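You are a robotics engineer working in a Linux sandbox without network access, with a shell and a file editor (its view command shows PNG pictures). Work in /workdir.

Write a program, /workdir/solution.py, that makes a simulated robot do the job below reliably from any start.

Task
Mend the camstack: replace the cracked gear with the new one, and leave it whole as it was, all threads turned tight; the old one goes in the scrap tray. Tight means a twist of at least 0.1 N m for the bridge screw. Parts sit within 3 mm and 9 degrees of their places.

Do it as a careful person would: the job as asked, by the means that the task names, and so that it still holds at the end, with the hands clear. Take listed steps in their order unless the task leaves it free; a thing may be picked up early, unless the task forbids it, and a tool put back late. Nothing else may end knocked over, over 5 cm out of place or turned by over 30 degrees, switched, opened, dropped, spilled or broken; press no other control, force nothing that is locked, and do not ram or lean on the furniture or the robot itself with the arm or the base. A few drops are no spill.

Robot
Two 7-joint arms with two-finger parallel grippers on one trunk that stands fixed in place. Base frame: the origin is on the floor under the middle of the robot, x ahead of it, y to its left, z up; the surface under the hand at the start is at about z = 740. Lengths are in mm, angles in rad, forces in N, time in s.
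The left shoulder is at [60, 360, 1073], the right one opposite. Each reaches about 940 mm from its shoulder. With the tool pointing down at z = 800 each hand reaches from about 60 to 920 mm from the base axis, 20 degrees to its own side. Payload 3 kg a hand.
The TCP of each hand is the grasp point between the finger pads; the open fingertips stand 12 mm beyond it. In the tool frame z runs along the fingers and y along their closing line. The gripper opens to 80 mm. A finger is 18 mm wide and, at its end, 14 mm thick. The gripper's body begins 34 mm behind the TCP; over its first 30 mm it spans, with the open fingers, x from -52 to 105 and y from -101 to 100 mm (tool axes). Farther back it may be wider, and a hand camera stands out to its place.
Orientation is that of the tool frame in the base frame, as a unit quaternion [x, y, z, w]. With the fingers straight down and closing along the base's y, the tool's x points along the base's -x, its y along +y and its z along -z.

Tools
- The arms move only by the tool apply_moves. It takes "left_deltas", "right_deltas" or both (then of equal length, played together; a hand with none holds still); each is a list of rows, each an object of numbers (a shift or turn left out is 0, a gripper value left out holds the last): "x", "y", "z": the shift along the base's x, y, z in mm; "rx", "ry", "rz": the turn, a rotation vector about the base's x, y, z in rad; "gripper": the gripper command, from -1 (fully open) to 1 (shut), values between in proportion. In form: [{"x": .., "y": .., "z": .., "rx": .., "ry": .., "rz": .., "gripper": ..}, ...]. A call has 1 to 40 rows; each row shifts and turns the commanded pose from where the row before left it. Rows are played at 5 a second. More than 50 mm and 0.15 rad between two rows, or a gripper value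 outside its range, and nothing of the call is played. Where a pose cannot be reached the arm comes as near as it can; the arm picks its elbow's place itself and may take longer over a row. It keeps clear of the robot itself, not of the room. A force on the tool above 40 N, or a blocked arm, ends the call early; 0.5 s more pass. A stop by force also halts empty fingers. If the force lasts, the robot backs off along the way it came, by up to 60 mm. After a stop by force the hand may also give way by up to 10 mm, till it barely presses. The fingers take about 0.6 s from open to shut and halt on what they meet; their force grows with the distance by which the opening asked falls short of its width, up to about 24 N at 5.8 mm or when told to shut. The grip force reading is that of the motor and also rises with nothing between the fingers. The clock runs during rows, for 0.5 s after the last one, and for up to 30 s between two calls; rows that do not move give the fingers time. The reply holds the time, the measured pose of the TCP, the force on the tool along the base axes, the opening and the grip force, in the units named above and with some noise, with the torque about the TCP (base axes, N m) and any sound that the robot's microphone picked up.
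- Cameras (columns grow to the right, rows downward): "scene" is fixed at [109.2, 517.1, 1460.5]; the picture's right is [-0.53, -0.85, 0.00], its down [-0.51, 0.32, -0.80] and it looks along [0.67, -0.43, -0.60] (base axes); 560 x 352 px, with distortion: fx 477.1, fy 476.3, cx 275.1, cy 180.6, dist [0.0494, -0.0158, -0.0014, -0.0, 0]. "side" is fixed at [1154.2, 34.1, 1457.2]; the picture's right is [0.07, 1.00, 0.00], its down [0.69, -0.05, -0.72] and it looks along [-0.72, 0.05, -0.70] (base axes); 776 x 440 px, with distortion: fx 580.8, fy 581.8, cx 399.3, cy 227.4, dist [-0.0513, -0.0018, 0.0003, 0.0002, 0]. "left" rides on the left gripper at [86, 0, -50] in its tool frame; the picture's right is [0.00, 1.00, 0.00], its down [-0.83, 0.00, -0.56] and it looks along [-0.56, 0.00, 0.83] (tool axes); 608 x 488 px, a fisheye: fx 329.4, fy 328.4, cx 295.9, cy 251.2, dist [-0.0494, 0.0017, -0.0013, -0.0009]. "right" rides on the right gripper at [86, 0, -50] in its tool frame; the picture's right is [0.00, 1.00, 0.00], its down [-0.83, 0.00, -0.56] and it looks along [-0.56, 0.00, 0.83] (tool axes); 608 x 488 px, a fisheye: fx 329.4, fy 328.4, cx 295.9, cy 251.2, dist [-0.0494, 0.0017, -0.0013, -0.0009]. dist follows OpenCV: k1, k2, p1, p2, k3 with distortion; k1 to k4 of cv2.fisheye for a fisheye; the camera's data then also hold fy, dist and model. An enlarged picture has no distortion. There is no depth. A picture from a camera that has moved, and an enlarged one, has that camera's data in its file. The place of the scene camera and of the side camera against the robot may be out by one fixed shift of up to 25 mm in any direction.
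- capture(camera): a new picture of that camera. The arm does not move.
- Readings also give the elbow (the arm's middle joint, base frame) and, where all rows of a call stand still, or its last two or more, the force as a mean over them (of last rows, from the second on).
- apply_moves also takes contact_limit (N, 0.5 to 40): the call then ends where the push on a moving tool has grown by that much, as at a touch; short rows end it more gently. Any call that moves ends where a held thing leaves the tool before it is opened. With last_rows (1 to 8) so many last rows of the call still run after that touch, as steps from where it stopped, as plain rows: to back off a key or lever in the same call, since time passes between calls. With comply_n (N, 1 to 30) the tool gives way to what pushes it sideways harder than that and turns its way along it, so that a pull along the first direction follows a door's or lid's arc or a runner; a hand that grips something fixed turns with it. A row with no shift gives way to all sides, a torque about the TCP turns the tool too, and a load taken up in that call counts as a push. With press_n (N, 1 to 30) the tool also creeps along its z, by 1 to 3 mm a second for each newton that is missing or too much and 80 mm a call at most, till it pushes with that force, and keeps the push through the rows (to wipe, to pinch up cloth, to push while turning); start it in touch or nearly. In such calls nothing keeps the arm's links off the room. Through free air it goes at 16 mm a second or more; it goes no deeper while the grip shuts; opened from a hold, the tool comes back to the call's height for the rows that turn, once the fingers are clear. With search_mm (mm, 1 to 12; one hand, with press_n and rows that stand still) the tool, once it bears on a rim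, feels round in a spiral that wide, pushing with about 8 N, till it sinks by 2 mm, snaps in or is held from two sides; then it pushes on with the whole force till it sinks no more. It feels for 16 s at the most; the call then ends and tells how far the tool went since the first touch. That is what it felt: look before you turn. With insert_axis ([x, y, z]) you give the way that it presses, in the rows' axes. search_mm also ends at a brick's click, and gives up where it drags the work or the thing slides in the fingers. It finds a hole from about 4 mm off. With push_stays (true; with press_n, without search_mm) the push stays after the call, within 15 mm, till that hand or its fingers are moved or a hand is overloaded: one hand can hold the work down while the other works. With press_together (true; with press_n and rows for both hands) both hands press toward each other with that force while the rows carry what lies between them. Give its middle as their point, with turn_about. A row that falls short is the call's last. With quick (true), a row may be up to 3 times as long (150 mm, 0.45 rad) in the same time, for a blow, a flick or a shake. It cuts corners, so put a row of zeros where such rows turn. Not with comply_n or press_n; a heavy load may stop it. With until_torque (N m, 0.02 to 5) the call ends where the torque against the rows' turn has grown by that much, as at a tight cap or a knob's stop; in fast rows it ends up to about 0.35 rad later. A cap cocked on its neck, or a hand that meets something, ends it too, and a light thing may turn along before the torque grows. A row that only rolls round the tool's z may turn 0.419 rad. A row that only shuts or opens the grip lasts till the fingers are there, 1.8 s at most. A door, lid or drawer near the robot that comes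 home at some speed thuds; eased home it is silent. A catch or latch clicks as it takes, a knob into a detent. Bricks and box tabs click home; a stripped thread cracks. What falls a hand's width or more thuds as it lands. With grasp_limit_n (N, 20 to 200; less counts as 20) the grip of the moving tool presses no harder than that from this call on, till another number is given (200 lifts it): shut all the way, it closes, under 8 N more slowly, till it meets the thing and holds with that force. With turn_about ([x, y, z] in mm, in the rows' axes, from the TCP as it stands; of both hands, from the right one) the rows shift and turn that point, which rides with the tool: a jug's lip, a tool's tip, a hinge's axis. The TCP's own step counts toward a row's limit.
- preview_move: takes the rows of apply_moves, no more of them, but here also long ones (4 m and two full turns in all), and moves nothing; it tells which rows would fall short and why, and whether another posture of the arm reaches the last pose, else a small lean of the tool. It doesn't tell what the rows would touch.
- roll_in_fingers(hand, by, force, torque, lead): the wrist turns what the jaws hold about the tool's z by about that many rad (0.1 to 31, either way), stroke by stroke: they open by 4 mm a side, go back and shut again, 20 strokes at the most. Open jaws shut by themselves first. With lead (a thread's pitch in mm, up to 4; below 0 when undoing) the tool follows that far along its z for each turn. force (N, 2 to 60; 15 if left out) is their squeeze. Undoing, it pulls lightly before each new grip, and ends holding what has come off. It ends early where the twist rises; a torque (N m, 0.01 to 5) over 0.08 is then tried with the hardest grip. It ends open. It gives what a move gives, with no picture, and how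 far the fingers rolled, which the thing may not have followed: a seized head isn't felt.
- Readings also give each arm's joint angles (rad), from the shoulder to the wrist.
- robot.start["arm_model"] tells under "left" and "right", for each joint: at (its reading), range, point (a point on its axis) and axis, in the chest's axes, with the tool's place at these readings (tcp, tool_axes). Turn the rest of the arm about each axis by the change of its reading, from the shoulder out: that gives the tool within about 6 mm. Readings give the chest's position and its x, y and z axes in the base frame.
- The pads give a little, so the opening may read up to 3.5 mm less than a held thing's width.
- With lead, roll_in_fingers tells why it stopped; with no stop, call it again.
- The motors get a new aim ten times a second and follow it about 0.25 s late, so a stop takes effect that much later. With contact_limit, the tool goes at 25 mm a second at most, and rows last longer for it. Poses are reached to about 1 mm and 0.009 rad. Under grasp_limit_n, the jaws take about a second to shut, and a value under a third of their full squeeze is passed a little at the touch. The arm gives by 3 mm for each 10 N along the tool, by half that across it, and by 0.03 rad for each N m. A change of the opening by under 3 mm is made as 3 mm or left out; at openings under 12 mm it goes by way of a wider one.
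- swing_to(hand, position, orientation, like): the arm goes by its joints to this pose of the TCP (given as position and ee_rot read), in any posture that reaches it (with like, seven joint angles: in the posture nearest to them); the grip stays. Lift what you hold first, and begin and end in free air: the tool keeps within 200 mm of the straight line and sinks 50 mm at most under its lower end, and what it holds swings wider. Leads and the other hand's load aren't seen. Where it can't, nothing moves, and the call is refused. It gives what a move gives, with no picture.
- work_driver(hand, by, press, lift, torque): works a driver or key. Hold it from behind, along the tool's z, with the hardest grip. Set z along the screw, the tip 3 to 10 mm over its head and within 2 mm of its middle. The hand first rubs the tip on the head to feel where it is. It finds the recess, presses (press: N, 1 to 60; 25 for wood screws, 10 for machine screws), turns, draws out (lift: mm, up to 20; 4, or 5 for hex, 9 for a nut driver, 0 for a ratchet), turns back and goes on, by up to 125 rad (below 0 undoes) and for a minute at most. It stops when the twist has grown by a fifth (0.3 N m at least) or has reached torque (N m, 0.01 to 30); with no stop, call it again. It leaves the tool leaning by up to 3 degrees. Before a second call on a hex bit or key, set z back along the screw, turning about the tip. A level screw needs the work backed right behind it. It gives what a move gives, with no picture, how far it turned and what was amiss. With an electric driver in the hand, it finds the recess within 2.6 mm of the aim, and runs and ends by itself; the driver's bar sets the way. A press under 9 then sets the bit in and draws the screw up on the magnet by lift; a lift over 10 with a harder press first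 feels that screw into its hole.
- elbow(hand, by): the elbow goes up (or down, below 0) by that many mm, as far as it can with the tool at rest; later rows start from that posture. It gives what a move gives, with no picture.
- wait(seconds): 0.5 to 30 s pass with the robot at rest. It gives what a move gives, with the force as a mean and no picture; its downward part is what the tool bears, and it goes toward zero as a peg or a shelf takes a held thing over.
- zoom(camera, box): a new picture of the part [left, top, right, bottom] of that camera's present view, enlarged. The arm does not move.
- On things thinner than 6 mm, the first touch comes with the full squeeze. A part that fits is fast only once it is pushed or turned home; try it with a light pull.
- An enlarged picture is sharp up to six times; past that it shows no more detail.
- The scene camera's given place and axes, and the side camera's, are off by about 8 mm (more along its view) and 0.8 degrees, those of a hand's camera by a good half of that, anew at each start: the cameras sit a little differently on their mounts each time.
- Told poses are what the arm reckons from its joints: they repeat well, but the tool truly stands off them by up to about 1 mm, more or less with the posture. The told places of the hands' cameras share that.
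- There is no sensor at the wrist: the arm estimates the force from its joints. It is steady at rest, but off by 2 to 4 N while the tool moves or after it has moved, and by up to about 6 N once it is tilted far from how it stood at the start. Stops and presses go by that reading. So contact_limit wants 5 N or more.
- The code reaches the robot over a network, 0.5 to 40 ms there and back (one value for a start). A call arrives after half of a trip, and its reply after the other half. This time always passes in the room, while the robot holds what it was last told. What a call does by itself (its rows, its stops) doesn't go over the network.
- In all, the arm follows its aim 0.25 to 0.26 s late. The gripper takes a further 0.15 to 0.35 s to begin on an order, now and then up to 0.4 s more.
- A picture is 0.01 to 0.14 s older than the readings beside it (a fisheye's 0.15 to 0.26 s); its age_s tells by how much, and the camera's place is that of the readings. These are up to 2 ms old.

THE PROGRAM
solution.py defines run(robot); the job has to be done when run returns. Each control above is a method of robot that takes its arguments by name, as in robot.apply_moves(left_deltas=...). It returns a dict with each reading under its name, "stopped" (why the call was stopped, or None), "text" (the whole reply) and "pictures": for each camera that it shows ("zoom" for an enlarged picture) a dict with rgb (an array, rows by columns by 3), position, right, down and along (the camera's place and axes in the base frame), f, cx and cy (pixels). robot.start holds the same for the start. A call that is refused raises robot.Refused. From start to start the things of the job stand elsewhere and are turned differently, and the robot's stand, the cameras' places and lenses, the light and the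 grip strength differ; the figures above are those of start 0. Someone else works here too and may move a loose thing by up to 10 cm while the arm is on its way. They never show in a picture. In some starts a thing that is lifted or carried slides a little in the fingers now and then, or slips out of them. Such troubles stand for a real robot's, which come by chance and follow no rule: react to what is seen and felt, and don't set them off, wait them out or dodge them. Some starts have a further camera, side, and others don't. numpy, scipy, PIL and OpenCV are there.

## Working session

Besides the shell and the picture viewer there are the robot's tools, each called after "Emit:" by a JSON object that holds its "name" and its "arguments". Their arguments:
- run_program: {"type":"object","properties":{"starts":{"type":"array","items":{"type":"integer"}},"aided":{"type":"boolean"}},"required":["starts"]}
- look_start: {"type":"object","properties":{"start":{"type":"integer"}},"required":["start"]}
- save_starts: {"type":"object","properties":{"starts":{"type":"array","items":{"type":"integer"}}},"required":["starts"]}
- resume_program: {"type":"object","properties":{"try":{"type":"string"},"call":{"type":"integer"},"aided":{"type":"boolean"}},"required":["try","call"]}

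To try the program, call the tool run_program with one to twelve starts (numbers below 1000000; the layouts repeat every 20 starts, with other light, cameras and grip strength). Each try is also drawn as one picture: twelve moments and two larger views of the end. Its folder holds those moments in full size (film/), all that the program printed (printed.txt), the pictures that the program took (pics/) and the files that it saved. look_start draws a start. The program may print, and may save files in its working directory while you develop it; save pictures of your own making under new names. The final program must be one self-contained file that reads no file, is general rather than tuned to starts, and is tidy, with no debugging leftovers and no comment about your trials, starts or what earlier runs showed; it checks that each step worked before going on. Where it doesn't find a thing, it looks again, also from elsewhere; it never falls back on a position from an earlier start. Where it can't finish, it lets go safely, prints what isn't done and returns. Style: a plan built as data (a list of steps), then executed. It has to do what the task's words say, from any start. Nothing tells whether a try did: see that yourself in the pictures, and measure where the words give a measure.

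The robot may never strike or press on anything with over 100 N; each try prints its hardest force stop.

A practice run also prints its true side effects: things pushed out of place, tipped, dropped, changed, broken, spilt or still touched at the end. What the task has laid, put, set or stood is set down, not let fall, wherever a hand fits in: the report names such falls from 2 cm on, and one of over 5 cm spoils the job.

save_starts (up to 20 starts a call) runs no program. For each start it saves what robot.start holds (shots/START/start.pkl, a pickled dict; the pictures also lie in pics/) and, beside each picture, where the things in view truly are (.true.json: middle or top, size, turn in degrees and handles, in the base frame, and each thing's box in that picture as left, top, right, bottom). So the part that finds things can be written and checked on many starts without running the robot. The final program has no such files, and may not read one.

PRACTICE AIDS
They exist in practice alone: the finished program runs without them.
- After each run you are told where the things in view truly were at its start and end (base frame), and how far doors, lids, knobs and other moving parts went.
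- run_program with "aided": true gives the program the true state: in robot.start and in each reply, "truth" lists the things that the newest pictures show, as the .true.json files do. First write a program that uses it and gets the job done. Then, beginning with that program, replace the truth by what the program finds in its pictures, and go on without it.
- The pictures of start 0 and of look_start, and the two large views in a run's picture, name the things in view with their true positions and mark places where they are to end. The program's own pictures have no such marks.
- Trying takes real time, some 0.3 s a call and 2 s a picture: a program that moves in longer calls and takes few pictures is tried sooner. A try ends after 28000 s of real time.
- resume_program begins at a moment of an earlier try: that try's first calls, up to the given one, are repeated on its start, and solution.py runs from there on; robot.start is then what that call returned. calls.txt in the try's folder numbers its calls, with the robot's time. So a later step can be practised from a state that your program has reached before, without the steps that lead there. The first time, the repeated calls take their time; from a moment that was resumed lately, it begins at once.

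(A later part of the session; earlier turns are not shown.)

Emit:
{"name": "run_program", "arguments": {"starts": [2,3,4,12], "aided": true}}

```text
start 2: the program ran to its end; ended at 815 s after 259 calls; force stops 0; side effects: cs driver is still touched; picture: runs/023_start2/film.png
truly, at the start (base frame, mm): new gear middle [631.0, -13.0, 747.0], turned 80.0 degrees; red zigzag cam middle [730.0, 50.0, 783.0], turned -90.0 degrees; yellow scallop cam middle [730.0, 50.0, 794.0], turned -90.0 degrees; green blind hem cam middle [730.0, 50.0, 805.0], turned -90.0 degrees; blue wave cam middle [730.0, 50.0, 816.0], turned -90.0 degrees; bearing bridge middle [730.0, 50.0, 827.0], turned -90.0 degrees; bridge screw middle [730.0, 102.0, 826.0], turned -90.0 degrees; bridge screw middle [730.0, -2.0, 826.0], turned -90.0 degrees; cracked gear middle [730.0, 50.0, 771.0], turned -90.0 degrees; scrap top [627.0, -205.0, 744.0], turned 0.0 degrees; scrap tray middle [627.0, -205.0, 754.0], turned 0.0 degrees; screw block middle [720.0, 370.0, 745.0], turned 0.0 degrees; cross screwdriver middle [794.0, -227.0, 755.0], turned 120.0 degrees
truly, at the end (base frame, mm): new gear middle [631.0, -13.0, 747.0], turned 80.0 degrees; red zigzag cam middle [730.0, 50.0, 784.0], turned -90.0 degrees; yellow scallop cam middle [620.0, 301.0, 746.0], turned -90.0 degrees; green blind hem cam middle [481.0, 181.0, 746.0], turned -90.0 degrees; blue wave cam middle [639.0, 202.0, 746.0], turned -89.0 degrees; bearing bridge middle [560.0, 182.0, 744.0], turned -90.0 degrees; bridge screw middle [560.0, 234.0, 748.0], turned -151.0 degrees; bridge screw middle [562.0, 130.0, 748.0], turned -168.0 degrees; cracked gear middle [730.0, 50.0, 771.0],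 turned -90.0 degrees; scrap top [627.0, -205.0, 744.0], turned 0.0 degrees; cross screwdriver middle [464.0, -413.0, 1059.0], turned 39.0 degrees; scrap tray middle [627.0, -205.0, 754.0], turned 0.0 degrees; screw block middle [720.0, 370.0, 745.0], turned 0.0 degrees
take off the red cam: the red cam is not where it was
take off the red cam: the red cam is nowhere to be seen
take off the red cam: the red cam is nowhere to be seen
take off the red cam: the red cam is nowhere to be seen
Not done: take off the red cam; take off the cracked gear; put on the new gear; put on the red cam; put on the yellow cam; put on the green cam; put on the blue cam; put on the bridge; run in the left screw; run in the right screw; tighten the left screw; tighten the right screw; put the screwdriver back; put the cracked gear in the scrap tray; check that the screws are down; move the hands clear

start 3: the program ran to its end; ended at 776 s after 291 calls; force stops 1, the hardest at 40 N; side effects: cs driver is still touched; picture: runs/023_start3/film.png
truly, at the start (base frame, mm): new gear middle [747.0, -124.0, 747.0], turned 112.0 degrees; red zigzag cam middle [680.0, 50.0, 783.0], turned -90.0 degrees; yellow scallop cam middle [680.0, 50.0, 794.0], turned -90.0 degrees; green blind hem cam middle [680.0, 50.0, 805.0], turned -90.0 degrees; blue wave cam middle [680.0, 50.0, 816.0], turned -90.0 degrees; bearing bridge middle [680.0, 50.0, 827.0], turned -90.0 degrees; bridge screw middle [680.0, 102.0, 826.0], turned -90.0 degrees; bridge screw middle [680.0, -2.0, 826.0], turned -90.0 degrees; cracked gear middle [680.0, 50.0, 771.0], turned -90.0 degrees; scrap top [554.0, -123.0, 744.0], turned 49.0 degrees; scrap tray middle [554.0, -123.0, 754.0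], turned 49.0 degrees; screw block middle [670.0, 370.0, 745.0], turned 0.0 degrees; cross screwdriver middle [718.0, -297.0, 755.0], turned 65.0 degrees; leaflet middle [908.0, 162.0, 873.0], turned -86.0 degrees
truly, at the end (base frame, mm): new gear middle [541.0, 19.0, 747.0], turned 112.0 degrees; red zigzag cam middle [680.0, 281.0, 746.0], turned -90.0 degrees; yellow scallop cam middle [558.0, 321.0, 746.0], turned -90.0 degrees; green blind hem cam middle [460.0, 300.0, 746.0], turned -92.0 degrees; blue wave cam middle [599.0, 201.0, 746.0], turned -90.0 degrees; bearing bridge middle [519.0, 180.0, 744.0], turned -90.0 degrees; bridge screw middle [520.0, 232.0, 748.0], turned -104.0 degrees; bridge screw middle [520.0, 128.0, 748.0], turned -145.0 degrees; cracked gear middle [680.0, 50.0, 771.0], turned -90.0 degrees; scrap top [554.0, -123.0, 744.0], turned 49.0 degrees; cross screwdriver middle [466.0, -411.0, 1061.0], turned 39.0 degrees; screw block middle [670.0, 370.0, 745.0], turned 0.0 degrees; scrap tray middle [554.0, -123.0, 754.0], turned 49.0 degrees; leaflet middle [908.0, 162.0, 873.0], turned -86.0 degrees
lay out the new gear: the fingers did not get hold of the new gear
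lay out the new gear: the new gear is not where it was
unscrew the left screw: the right hand did not get to its aim (out of reach)
take off the red cam: the fingers did not get hold of the red cam
take off the red cam: the fingers did not get hold of the red cam
take off the red cam: the fingers did not get hold of the red cam
take off the cracked gear: the fingers did not get hold of the cracked gear
take off the cracked gear: the fingers did not get hold of the cracked gear
take off the cracked gear: the cracked gear is not where it was
take off the cracked gear: the cracked gear is nowhere to be seen
Not done: take off the cracked gear; put on the new gear; put on the red cam; put on the yellow cam; put on the green cam; put on the blue cam; put on the bridge; run in the left screw; run in the right screw; tighten the left screw; tighten the right screw; put the screwdriver back; put the cracked gear in the scrap tray; check that the screws are down; move the hands clear

start 4: the program ran to its end; ended at 1332 s after 444 calls; force stops 0; side effects: none; picture: runs/023_start4/film.png
truly, at the start (base frame, mm): new gear middle [677.0, -72.0, 747.0], turned 149.0 degrees; red zigzag cam middle [680.0, 100.0, 783.0], turned -90.0 degrees; yellow scallop cam middle [680.0, 100.0, 794.0], turned -90.0 degrees; green blind hem cam middle [680.0, 100.0, 805.0], turned -90.0 degrees; blue wave cam middle [680.0, 100.0, 816.0], turned -90.0 degrees; bearing bridge middle [680.0, 100.0, 827.0], turned -90.0 degrees; bridge screw middle [680.0, 152.0, 826.0], turned -90.0 degrees; bridge screw middle [680.0, 48.0, 826.0], turned -90.0 degrees; cracked gear middle [680.0, 100.0, 771.0], turned -90.0 degrees; scrap top [545.0, -189.0, 744.0], turned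 -82.0 degrees; screw block middle [670.0, 420.0, 745.0], turned 0.0 degrees; scrap tray middle [545.0, -189.0, 754.0], turned -82.0 degrees; cross screwdriver middle [701.0, -226.0, 755.0], turned 114.0 degrees; leaflet middle [951.0, 161.0, 873.0], turned -86.0 degrees
truly, at the end (base frame, mm): new gear middle [680.0, 100.0, 771.0], turned 90.0 degrees; red zigzag cam middle [680.0, 100.0, 784.0], turned -92.0 degrees; yellow scallop cam middle [680.0, 100.0, 795.0], turned -90.0 degrees; green blind hem cam middle [680.0, 100.0, 806.0], turned -90.0 degrees; blue wave cam middle [679.0, 100.0, 817.0], turned -90.0 degrees; bearing bridge middle [680.0, 101.0, 827.0], turned -90.0 degrees; bridge screw middle [680.0, 152.0, 826.0], turned 43.0 degrees; bridge screw middle [680.0, 48.0, 826.0], turned 48.0 degrees; cracked gear middle [547.0, -189.0, 751.0], turned -81.0 degrees; scrap top [545.0, -189.0, 744.0], turned -82.0 degrees; screw block middle [670.0, 420.0, 745.0], turned 0.0 degrees; scrap tray middle [545.0, -189.0, 754.0], turned -82.0 degrees; cross screwdriver middle [698.0, -226.0, 755.0], turned 112.0 degrees
take off the red cam: the fingers did not get hold of the red cam
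The camstack is mended.

start 12: the program ran to its end; ended at 842 s after 265 calls; force stops 0; side effects: cs driver is still touched; picture: runs/023_start12/film.png
truly, at the start (base frame, mm): new gear middle [537.0, 26.0, 747.0], turned -105.0 degrees; red zigzag cam middle [730.0, 50.0, 783.0], turned -90.0 degrees; yellow scallop cam middle [730.0, 50.0, 794.0], turned -90.0 degrees; green blind hem cam middle [730.0, 50.0, 805.0], turned -90.0 degrees; blue wave cam middle [730.0, 50.0, 816.0], turned -90.0 degrees; bearing bridge middle [730.0, 50.0, 827.0], turned -90.0 degrees; bridge screw middle [730.0, 102.0, 826.0], turned -90.0 degrees; bridge screw middle [730.0, -2.0, 826.0], turned -90.0 degrees; cracked gear middle [730.0, 50.0, 771.0], turned -90.0 degrees; scrap top [634.0, -139.0, 744.0], turned -171.0 degrees; scrap tray middle [634.0, -139.0, 754.0], turned -171.0 degrees; cross screwdriver middle [749.0, -214.0, 755.0], turned 95.0 degrees; screw block middle [720.0, 370.0, 745.0], turned 0.0 degrees
truly, at the end (base frame, mm): new gear middle [537.0, 26.0, 747.0], turned -105.0 degrees; red zigzag cam middle [730.0, 50.0, 784.0], turned -90.0 degrees; yellow scallop cam middle [621.0, 302.0, 746.0], turned -92.0 degrees; green blind hem cam middle [482.0, 181.0, 746.0], turned -90.0 degrees; blue wave cam middle [640.0, 199.0, 746.0], turned -90.0 degrees; bearing bridge middle [561.0, 182.0, 744.0], turned -90.0 degrees; bridge screw middle [562.0, 234.0, 748.0], turned -132.0 degrees; bridge screw middle [562.0, 130.0, 748.0], turned -169.0 degrees; cracked gear middle [730.0, 50.0, 771.0], turned -90.0 degrees; scrap top [634.0, -139.0, 744.0], turned -171.0 degrees; cross screwdriver middle [466.0, -413.0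, 1061.0], turned 39.0 degrees; screw block middle [720.0, 370.0, 745.0], turned 0.0 degrees; scrap tray middle [634.0, -139.0, 754.0], turned -171.0 degrees
take off the red cam: the red cam is not where it was
take off the red cam: the red cam is nowhere to be seen
take off the red cam: the red cam is nowhere to be seen
take off the red cam: the red cam is nowhere to be seen
Not done: take off the red cam; take off the cracked gear; put on the new gear; put on the red cam; put on the yellow cam; put on the green cam; put on the blue cam; put on the bridge; run in the left screw; run in the right screw; tighten the left screw; tighten the right screw; put the screwdriver back; put the cracked gear in the scrap tray; check that the screws are down; move the hands clear
```

```bash
cd /workdir; grep -v ' mv ' runs/023_start4/log.txt | cut -c1-330
```

```text
== step 0 find the camstack t 0.0 call 0
    v002 l inspect camstack 0.74 OK (676.3 105.7 740.0 y0.2) moved [1.3 0.7 0. ] [0.  0.  0.2] T[680.0, 100.0, 827.0] y-90 t0
== step 1 calibrate the left camera t 2.9 call 4
    calibration (679.5 99.6 740.0 y0.0) [-4.53  3.47  8.56] [ 0.17 -0.47  0.11] [0.75, 0.72, 0.73, 0.75] T[680.0, 100.0, 827.0] y-90 t0
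    feel 0.20
    calibration (679.5 99.6 740.2 y0.1) [-4.55  3.61  8.37] [ 0.17 -0.46  0.1 ] [0.76, 0.72, 0.73, 0.75] T[680.0, 100.0, 827.0] y-90 t0
== step 2 calibrate the right camera t 27.3 call 16
    calibration (678.9 100.5 740.2 y0.2) [-6.1   1.47 -1.17] [ 0.11  0.12 -0.04] [0.71, 0.74, 0.77] T[680.0, 100.0, 827.0] y-90 t0
== step 3 find the other things t 45.2 call 24
    v011 l inspect leaflet 0.67 OK (856.8 156.6 740.2 y2.0) moved [6.8 6.6 0. ] [ 0.   0.  -2.1] T[951.0, 161.0, 873.0] y-86 t0
    v012 l inspect screw block 0.92 OK (669.1 418.9 740.2 y-0.1) moved [-0.9  3.9  0. ] [ 0.   0.  -0.1] T[670.0, 420.0, 745.0] y0 t0
    v013 l inspect new gear 0.86 OK (676.5 -73.4 740.2 y-30.8) moved [-3.5  1.6  0. ] [  0.    0.  -30.8] T[677.0, -72.0, 747.0] y149 t0
    v014 l inspect scrap tray 0.95 OK (544.2 -188.8 740.2 y-81.9) moved [-0.8 -8.8  0. ] [  0.    0.  -81.9] T[545.0, -189.0, 754.0] y-82 t0
    v015 l inspect screwdriver 0.87 OK (700.5 -227.0 753.6 y113.2) moved [-4.5  3.  -0.1] [-0.1  0.2  3.1] T[701.0, -226.0, 755.0] y114 t0
== step 4 lay out the new gear t 55.4 call 32
== step 5 loosen the left screw t 55.4 call 32
   pick right screwdriver (692.6 -208.5 754.3 y113.2 l4.0)
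    v017 r inspect screwdriver 0.80 OK (701.2 -228.4 753.8 y113.2) moved [ 0.7 -1.4  0.1] [-0.  0.  0.] T[701.0, -226.0, 755.0] y114 t0
   picked w 5.1
    v019 r inspect screwdriver 0.73 OK (561.5 -20.2 969.0 y169.2) moved [-0.1 -0.9  0.2] [ 0.2  0.7 -0. ] T[561.0, -21.0, 966.0] y-154 t86 in tool [19.9 -0.   2.6]
    v021 l inspect screwdriver 0.74 OK (678.7 128.3 967.9 y98.5) moved [-1.9  2.9  5.2] [0.3 0.1 0. ] T[682.0, 124.0, 963.0] y-52 t87 in tool [ 3.9 -0.7 62.8]
    feel 4.93
    v022 l inspect tip of the screwdriver 0.72 OK (682.1 122.7 940.8 y150.2) moved [ 1.1 -1.8  0. ] [0. 0. 0.] 
    v023 l inspect bridge 0.84 OK (679.7 99.5 823.2 y-0.0) moved [ 0.2 -0.1  0. ] [ 0.   0.  -0.1] T[680.0, 100.0, 827.0] y-90 t0
  #62 work_driver {'hand': 'left', 'by': -3, 'press': 10, 'lift': 4, 'torque': 1.0} t 153.9 (679.6 154.0 1003.0 y-116.4 l1.1) w 33.6 | None | ['turned: -2.967']
== step 6 loosen the right screw t 154.8 call 63
    v025 l inspect screwdriver 0.73 OK (680.6 72.7 968.9 y124.3) moved [-0.   0.4  5.6] [ 0.5  0.1 -0. ] T[684.0, 68.0, 963.0] y-64 t86 in tool [ 4.3 -0.7 62.1]
    feel 5.45
    v026 l inspect tip of the screwdriver 0.66 OK (682.8 66.4 941.0 y104.5) moved [ 2.2 -4.5 -0. ] [0. 0. 0.] 
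    v027 l inspect bridge 0.83 OK (679.6 99.5 823.2 y-0.0) moved [ 0.1 -0.   0. ] [ 0.   0.  -0.1] T[680.0, 100.0, 827.0] y-90 t0
  #75 work_driver {'hand': 'left', 'by': -3, 'press': 10, 'lift': 4, 'torque': 1.0} t 199.8 (680.1 48.7 1003.5 y-121.7 l1.0) w 33.6 | None | ['turned: -2.985']
== step 7 unscrew the left screw t 200.7 call 76
    v029 l inspect screwdriver 0.76 OK (561.9 -19.2 975.9 y-69.8) moved [ 0.5 -0.3  6. ] [-0.2  0.1 -0. ] T[556.0, -22.0, 970.0] y-146 t86 in tool [ 4.6 -0.2 61.5]
    feel 0.20
  #92 roll_in_fingers {'hand': 'left', 'by': -31, 'force': 25, 'lead': -1.0} t 303.4 (680.0 152.8 847.2 y106.5 l0.3) w 17.3 | None | ['fingers rolled: -15.533', 'strokes: 6']
    feel 2.80
  #102 roll_in_fingers {'hand': 'left', 'by': -31, 'force': 25, 'lead': -1.0} t 368.3 (680.1 152.8 852.8 y106.7 l0.4) w 9.8 | it has come off its thread and is still held | ['fingers rolled: -12.392', 'strokes: 5']
== step 8 unscrew the right screw t 372.6 call 105
    feel 0.30
  #113 roll_in_fingers {'hand': 'left', 'by': -31, 'force': 25, 'lead': -1.0} t 450.2 (680.1 48.2 847.4 y98.2 l0.6) w 17.1 | None | ['fingers rolled: -15.533', 'strokes: 6']
    feel 2.50
  #123 roll_in_fingers {'hand': 'left', 'by': -31, 'force': 25, 'lead': -1.0} t 514.8 (680.6 48.3 854.9 y98.2 l0.3) w 9.1 | it has come off its thread and is still held | ['fingers rolled: -12.392', 'strokes: 5']
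== step 9 take off the bridge t 518.9 call 126
   pick left bridge (679.5 99.6 837.4 y-89.9 l0.0)
    v030 l inspect bridge 0.82 OK (679.8 99.5 823.2 y0.2) moved [ 0.3 -0.1  0. ] [0.  0.  0.1] T[680.0, 100.0, 827.0] y-90 t0
   picked w 21.4
    v031 l inspect bridge 0.68 OK (519.3 222.0 780.9 y-0.2) moved [-0.3  2.6  1.2] [ 2.7  1.3 -0.5] T[520.0, 221.0, 783.0] y-90 t4 in tool [ 2.6 -0.3 13.1]
== step 10 take off the blue cam t 542.2 call 140
   pick left blue cam (679.5 99.6 825.4 y-89.9 l0.0)
    v032 l inspect blue cam 0.81 OK (679.7 98.6 811.2 y-0.1) moved [ 0.1 -1.   0. ] [ 0.   0.  -0.2] T[680.0, 100.0, 816.0] y-90 t0
   picked w 48.2
    v033 l inspect blue cam 0.84 OK (600.4 261.2 781.0 y-0.0) moved [0.2 0.8 0.5] [0.2 0.2 0.1] T[600.0, 262.0, 786.0] y-90 t0 in tool [ 1.3  0.1 14.1]
== step 11 take off the green cam t 562.7 call 154
   pick left green cam (679.5 99.6 814.4 y-89.9 l0.0)
    v034 l inspect green cam 0.78 OK (680.2 99.6 800.2 y0.0) moved [0.7 0.  0. ] [ 0.   0.  -0.1] T[680.0, 100.0, 806.0] y-90 t0
   picked w 48.8
    v035 l inspect green cam 0.82 OK (460.4 339.6 780.5 y-0.1) moved [ 0.1 -0.1  0.3] [ 0.1  0.1 -0.1] T[460.0, 340.0, 785.0] y-90 t0 in tool [ 0.1  0.  14.6]
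== step 12 take off the yellow cam t 585.0 call 168
   pick left yellow cam (679.5 99.6 803.4 y-89.9 l0.0)
    v036 l inspect yellow cam 0.77 OK (680.0 99.8 789.2 y0.0) moved [0.5 0.3 0. ] [ 0.  0. -0.] T[680.0, 100.0, 795.0] y-90 t0
   picked w 48.6
    v037 l inspect yellow cam 0.84 OK (560.4 359.5 780.1 y-0.1) moved [ 0.4 -0.4  0.1] [ 0.2  0.1 -0.1] T[560.0, 360.0, 785.0] y-90 t0 in tool [-0.6  0.1 13.7]
== step 13 take off the red cam t 608.0 call 182
   pick left red cam (672.5 99.6 793.7 y-179.9 l40.0)
    v038 l inspect red cam 0.74 OK (679.7 99.9 778.2 y0.1) moved [0.2 0.4 0. ] [0.  0.  0.1] T[680.0, 100.0, 784.0] y-90 t0
!! FAILED take off the red cam : the fingers did not get hold of the red cam t 620.0
   pick left red cam (672.7 99.9 793.7 y-179.9 l40.0)
    v039 l inspect red cam 0.75 OK (679.7 100.0 778.2 y0.1) moved [0.  0.1 0. ] [ 0.  0. -0.] T[680.0, 100.0, 784.0] y-90 t0
   picked w 48.3
    v040 l inspect red cam 0.90 OK (459.6 99.8 780.6 y-0.2) moved [-0.2 -0.4  0.4] [-0.2 -0.2 -0.1] T[460.0, 100.0, 786.0] y-90 t0 in tool [-4.9  0.5 17.3]
== step 14 take off the cracked gear t 640.5 call 204
   pick left cracked gear (672.5 99.6 776.7 y-179.9 l40.0)
    v041 l inspect cracked gear 0.74 OK (679.1 100.1 764.2 y-0.3) moved [-0.4  0.5  0. ] [ 0.   0.  -0.4] T[680.0, 100.0, 771.0] y-90 t0
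   picked w 50.9
    v042 l inspect cracked gear 0.85 OK (560.7 78.9 780.9 y-0.2) moved [ 0.8 -0.6  1. ] [-0.3 -0.1 -0.1] T[561.0, 79.0, 787.0] y-90 t0 in tool [-1.3  0.7 14.6]
== step 15 put on the new gear t 663.5 call 219
   pick left new gear (676.5 -73.4 759.7 y-60.8 l0.0)
    v043 l inspect new gear 0.87 OK (675.6 -72.1 740.2 y-31.1) moved [-0.9  1.4  0. ] [ 0.   0.  -0.3] T[677.0, -72.0, 747.0] y149 t0
   picked w 50.2
    v044 l inspect new gear 0.63 OK (679.2 97.7 841.8 y-89.6) moved [ 0.2 -1.1  1. ] [0.  0.1 0.4] T[679.0, 98.0, 848.0] y91 t0 in tool [-0.7  0.3 19.3]
    v045 l inspect new gear 0.57 OK (679.6 99.0 764.2 y-90.3) moved [ 0.1 -0.6  0. ] [ 0.   0.  -0.4] T[680.0, 100.0, 771.0] y90 t0
== step 16 put on the red cam t 690.0 call 235
   pick left red cam (460.0 100.0 754.4 y-90.1 l0.0)
    v046 l inspect red cam 0.91 OK (461.1 99.2 740.2 y-0.2) moved [ 1.1 -0.8  0. ] [ 0.   0.  -0.1] T[460.0, 100.0, 746.0] y-90 t0
   picked w 48.8
    v047 l inspect red cam 0.83 OK (679.2 98.7 840.4 y-0.4) moved [ 0.1 -0.4  0.5] [0.2 0.1 0.1] T[679.0, 100.0, 845.0] y-90 t0 in tool [-0.5  0.  13.4]
    v048 l inspect red cam 0.70 OK (679.9 99.0 778.2 y-2.0) moved [ 0.4 -0.5  0. ] [ 0.   0.  -2.1] T[680.0, 100.0, 784.0] y-92 t0
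== step 17 put on the yellow cam t 711.7 call 250
   pick left yellow cam (560.0 360.0 754.4 y-90.0 l0.0)
    v049 l inspect yellow cam 0.96 OK (560.4 359.3 740.2 y0.1) moved [ 0.4 -0.7  0. ] [0. 0. 0.] T[561.0, 360.0, 746.0] y-90 t0
   picked w 48.8
    v050 l inspect yellow cam 0.87 OK (679.5 100.0 841.2 y-0.0) moved [-0.2  0.2  0.3] [ 0.2  0.2 -0.1] T[680.0, 101.0, 846.0] y-90 t0 in tool [-0.1 -0.3 14.1]
    v051 l inspect yellow cam 0.74 OK (680.1 98.7 789.2 y0.1) moved [ 0.6 -0.8  0. ] [0. 0. 0.] T[680.0, 100.0, 795.0] y-90 t0
== step 18 put on the green cam t 734.2 call 265
   pick left green cam (460.0 340.0 754.4 y-90.0 l0.0)
    v052 l inspect green cam 0.92 OK (460.3 340.2 740.2 y0.1) moved [0.3 0.2 0. ] [0.  0.  0.1] T[460.0, 341.0, 746.0] y-90 t0
   picked w 48.8
    v053 l inspect green cam 0.84 OK (680.4 99.9 841.5 y0.1) moved [ 0.7 -0.1  0.2] [ 0.2  0.3 -0.1] T[680.0, 101.0, 846.0] y-90 t0 in tool [ 0.1  0.1 13.8]
    v054 l inspect green cam 0.75 OK (679.6 98.8 800.2 y-0.3) moved [ 0.1 -0.7  0. ] [ 0.   0.  -0.4] T[680.0, 100.0, 806.0] y-90 t0
== step 19 put on the blue cam t 755.5 call 280
   pick left blue cam (600.0 260.0 754.4 y-90.1 l0.0)
    v055 l inspect blue cam 0.95 OK (600.8 259.3 740.2 y0.0) moved [ 0.8 -0.7  0. ] [0.  0.  0.2] T[601.0, 260.0, 746.0] y-90 t0
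   picked w 48.2
    v056 l inspect blue cam 0.87 OK (680.0 99.4 840.1 y-0.0) moved [-0.1 -0.2 -0.2] [ 0.2  0.3 -0.1] T[680.0, 100.0, 845.0] y-90 t0 in tool [-0.4  0.1 13.6]
    v057 l inspect blue cam 0.80 OK (679.5 98.7 811.2 y0.1) moved [ 0.  -0.9  0. ] [0. 0. 0.] T[679.0, 100.0, 817.0] y-90 t0
== step 20 put on the bridge t 775.3 call 295
   pick left bridge (520.0 220.0 754.4 y-89.8 l0.0)
    v058 l inspect bridge 0.77 OK (520.4 218.4 740.2 y0.8) moved [ 0.4 -1.6  0. ] [0.  0.  0.6] T[520.0, 219.0, 744.0] y-89 t0
   picked w 21.8
    v059 l inspect bridge 0.83 OK (680.2 99.2 841.1 y0.3) moved [ 0.4 -0.6  0.3] [ 0.1  0.2 -0. ] T[680.0, 100.0, 845.0] y-90 t0 in tool [-0.2 -0.1 13.3]
    v060 l inspect bridge 0.83 OK (679.4 99.6 823.2 y-0.2) moved [-0.2  0.1  0. ] [ 0.   0.  -0.3] T[680.0, 101.0, 827.0] y-90 t0
== step 21 run in the left screw t 793.8 call 310
    feel 4.40
  #317 roll_in_fingers {'hand': 'left', 'by': np.float64(30.64555364336732), 'force': 15, 'lead': 1.0, 'torque': 0.05} t 862.3 (679.9 152.4 847.1 y125.9 l0.6) w 17.4 | None | ['fingers rolled: 15.533', 'strokes: 6']
    feel 2.00
  #327 roll_in_fingers {'hand': 'left', 'by': np.float64(15.565753383429026), 'force': 15, 'lead': 1.0, 'torque': 0.05} t 943.6 (680.4 152.1 844.3 y-75.3 l0.5) w 16.3 | the twist at the wrist rose to the torque asked for | ['fingers rolled: 12.462', 'strokes: 7']
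    feel -0.00
== step 22 run in the right screw t 952.8 call 334
    feel 4.30
  #342 roll_in_fingers {'hand': 'left', 'by': np.float64(30.01677075650978), 'force': 15, 'lead': 1.0, 'torque': 0.05} t 1024.1 (680.0 48.4 848.1 y-1.4 l0.4) w 16.3 | None | ['fingers rolled: 6.091', 'strokes: 9']
    feel 3.30
  #352 roll_in_fingers {'hand': 'left', 'by': np.float64(23.73451218791972), 'force': 15, 'lead': 1.0, 'torque': 0.05} t 1107.8 (680.1 48.5 844.9 y117.6 l1.2) w 17.4 | None | ['fingers rolled: 18.675', 'strokes: 7']
    feel 0.40
== step 23 tighten the left screw t 1121.0 call 359
    v062 r inspect screwdriver 0.77 OK (558.1 -20.1 965.8 y-162.9) moved [-3.9 -1.3 -3.8] [-0.9  1.8  0. ] T[557.0, -20.0, 964.0] y-161 t84 in tool [16.1 -0.1 -1.5]
    v064 l inspect screwdriver 0.72 OK (677.7 128.0 968.8 y31.0) moved [-2.1  2.9  4.5] [0.2 0.5 0. ] T[680.0, 124.0, 965.0] y-57 t87 in tool [ 3.3 -0.2 63.5]
    feel 4.11
    v065 l inspect tip of the screwdriver 0.70 OK (680.6 123.4 941.2 y107.4) moved [ 0.9 -1.3 -0. ] [0. 0. 0.] 
    v066 l inspect bridge 0.82 OK (679.1 99.9 823.2 y-0.2) moved [-0.4  0.4  0. ] [ 0.   0.  -0.3] T[680.0, 101.0, 827.0] y-90 t0
  #383 work_driver {'hand': 'left', 'by': 9, 'press': 10, 'lift': 4, 'torque': 0.3} t 1190.7 (677.3 153.2 1001.6 y-135.3 l1.2) w 32.0 | the twist has grown | ['turned: 0.332']
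== step 24 tighten the right screw t 1191.6 call 384
    v068 l inspect screwdriver 0.75 OK (680.7 71.9 965.6 y-81.9) moved [ 0.5 -1.2  2.5] [-1.1 -0.3  0. ] T[682.0, 70.0, 964.0] y-73 t87 in tool [ 2.  -0.2 65.1]
    feel 2.52
    v069 l inspect tip of the screwdriver 0.70 OK (678.7 78.1 940.3 y-76.1) moved [-0.1  3.   0. ] [0. 0. 0.] 
    v070 l inspect bridge 0.82 OK (679.3 99.9 823.2 y-0.3) moved [-0.2  0.3  0. ] [ 0.   0.  -0.3] T[680.0, 101.0, 827.0] y-90 t0
  #396 work_driver {'hand': 'left', 'by': 9, 'press': 10, 'lift': 4, 'torque': 0.3} t 1241.6 (678.5 47.1 1001.4 y-133.3 l1.0) w 31.8 | the twist has grown | ['turned: 1.937']
== step 25 put the screwdriver back t 1242.5 call 397
    v072 l inspect screwdriver 0.73 OK (560.9 -19.9 971.5 y20.5) moved [3.3 0.8 5.6] [ 0.9 -2.4  0. ] T[555.0, -22.0, 966.0] y-164 t88 in tool [ 5.4  0.2 62.1]
    v074 r inspect screwdriver 0.80 OK (699.7 -225.4 797.5 y113.3) moved [-1.5  2.9  4.1] [0.1 0.  0. ] T[699.0, -223.0, 800.0] y113 t12 in tool [13.3  0.1 -5.9]
== step 26 put the cracked gear in the scrap tray t 1278.8 call 412
    v076 l inspect scrap tray 0.86 OK (546.1 -189.1 740.2 y-81.6) moved [ 1.1 -4.1  0. ] [0.  0.  0.2] T[545.0, -189.0, 754.0] y-82 t0
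   pick right cracked gear (560.0 80.0 759.7 y44.7 l0.0)
    v077 r inspect cracked gear 0.77 OK (559.1 81.5 740.2 y-0.1) moved [-0.9  1.5  0. ] [0.  0.  0.2] T[560.0, 81.0, 747.0] y-90 t0
   picked w 50.7
    v078 r inspect cracked gear 0.56 OK (544.7 -189.0 784.3 y8.8) moved [-0.4 -0.4  0.5] [-0.5  0.5 -0.1] T[545.0, -189.0, 790.0] y-81 t0 in tool [ 0.7  0.2 19.6]
== step 27 check that the screws are down t 1311.0 call 431
    feel -0.20
    feel -0.10
== step 28 move the hands clear t 1328.6 call 442
```

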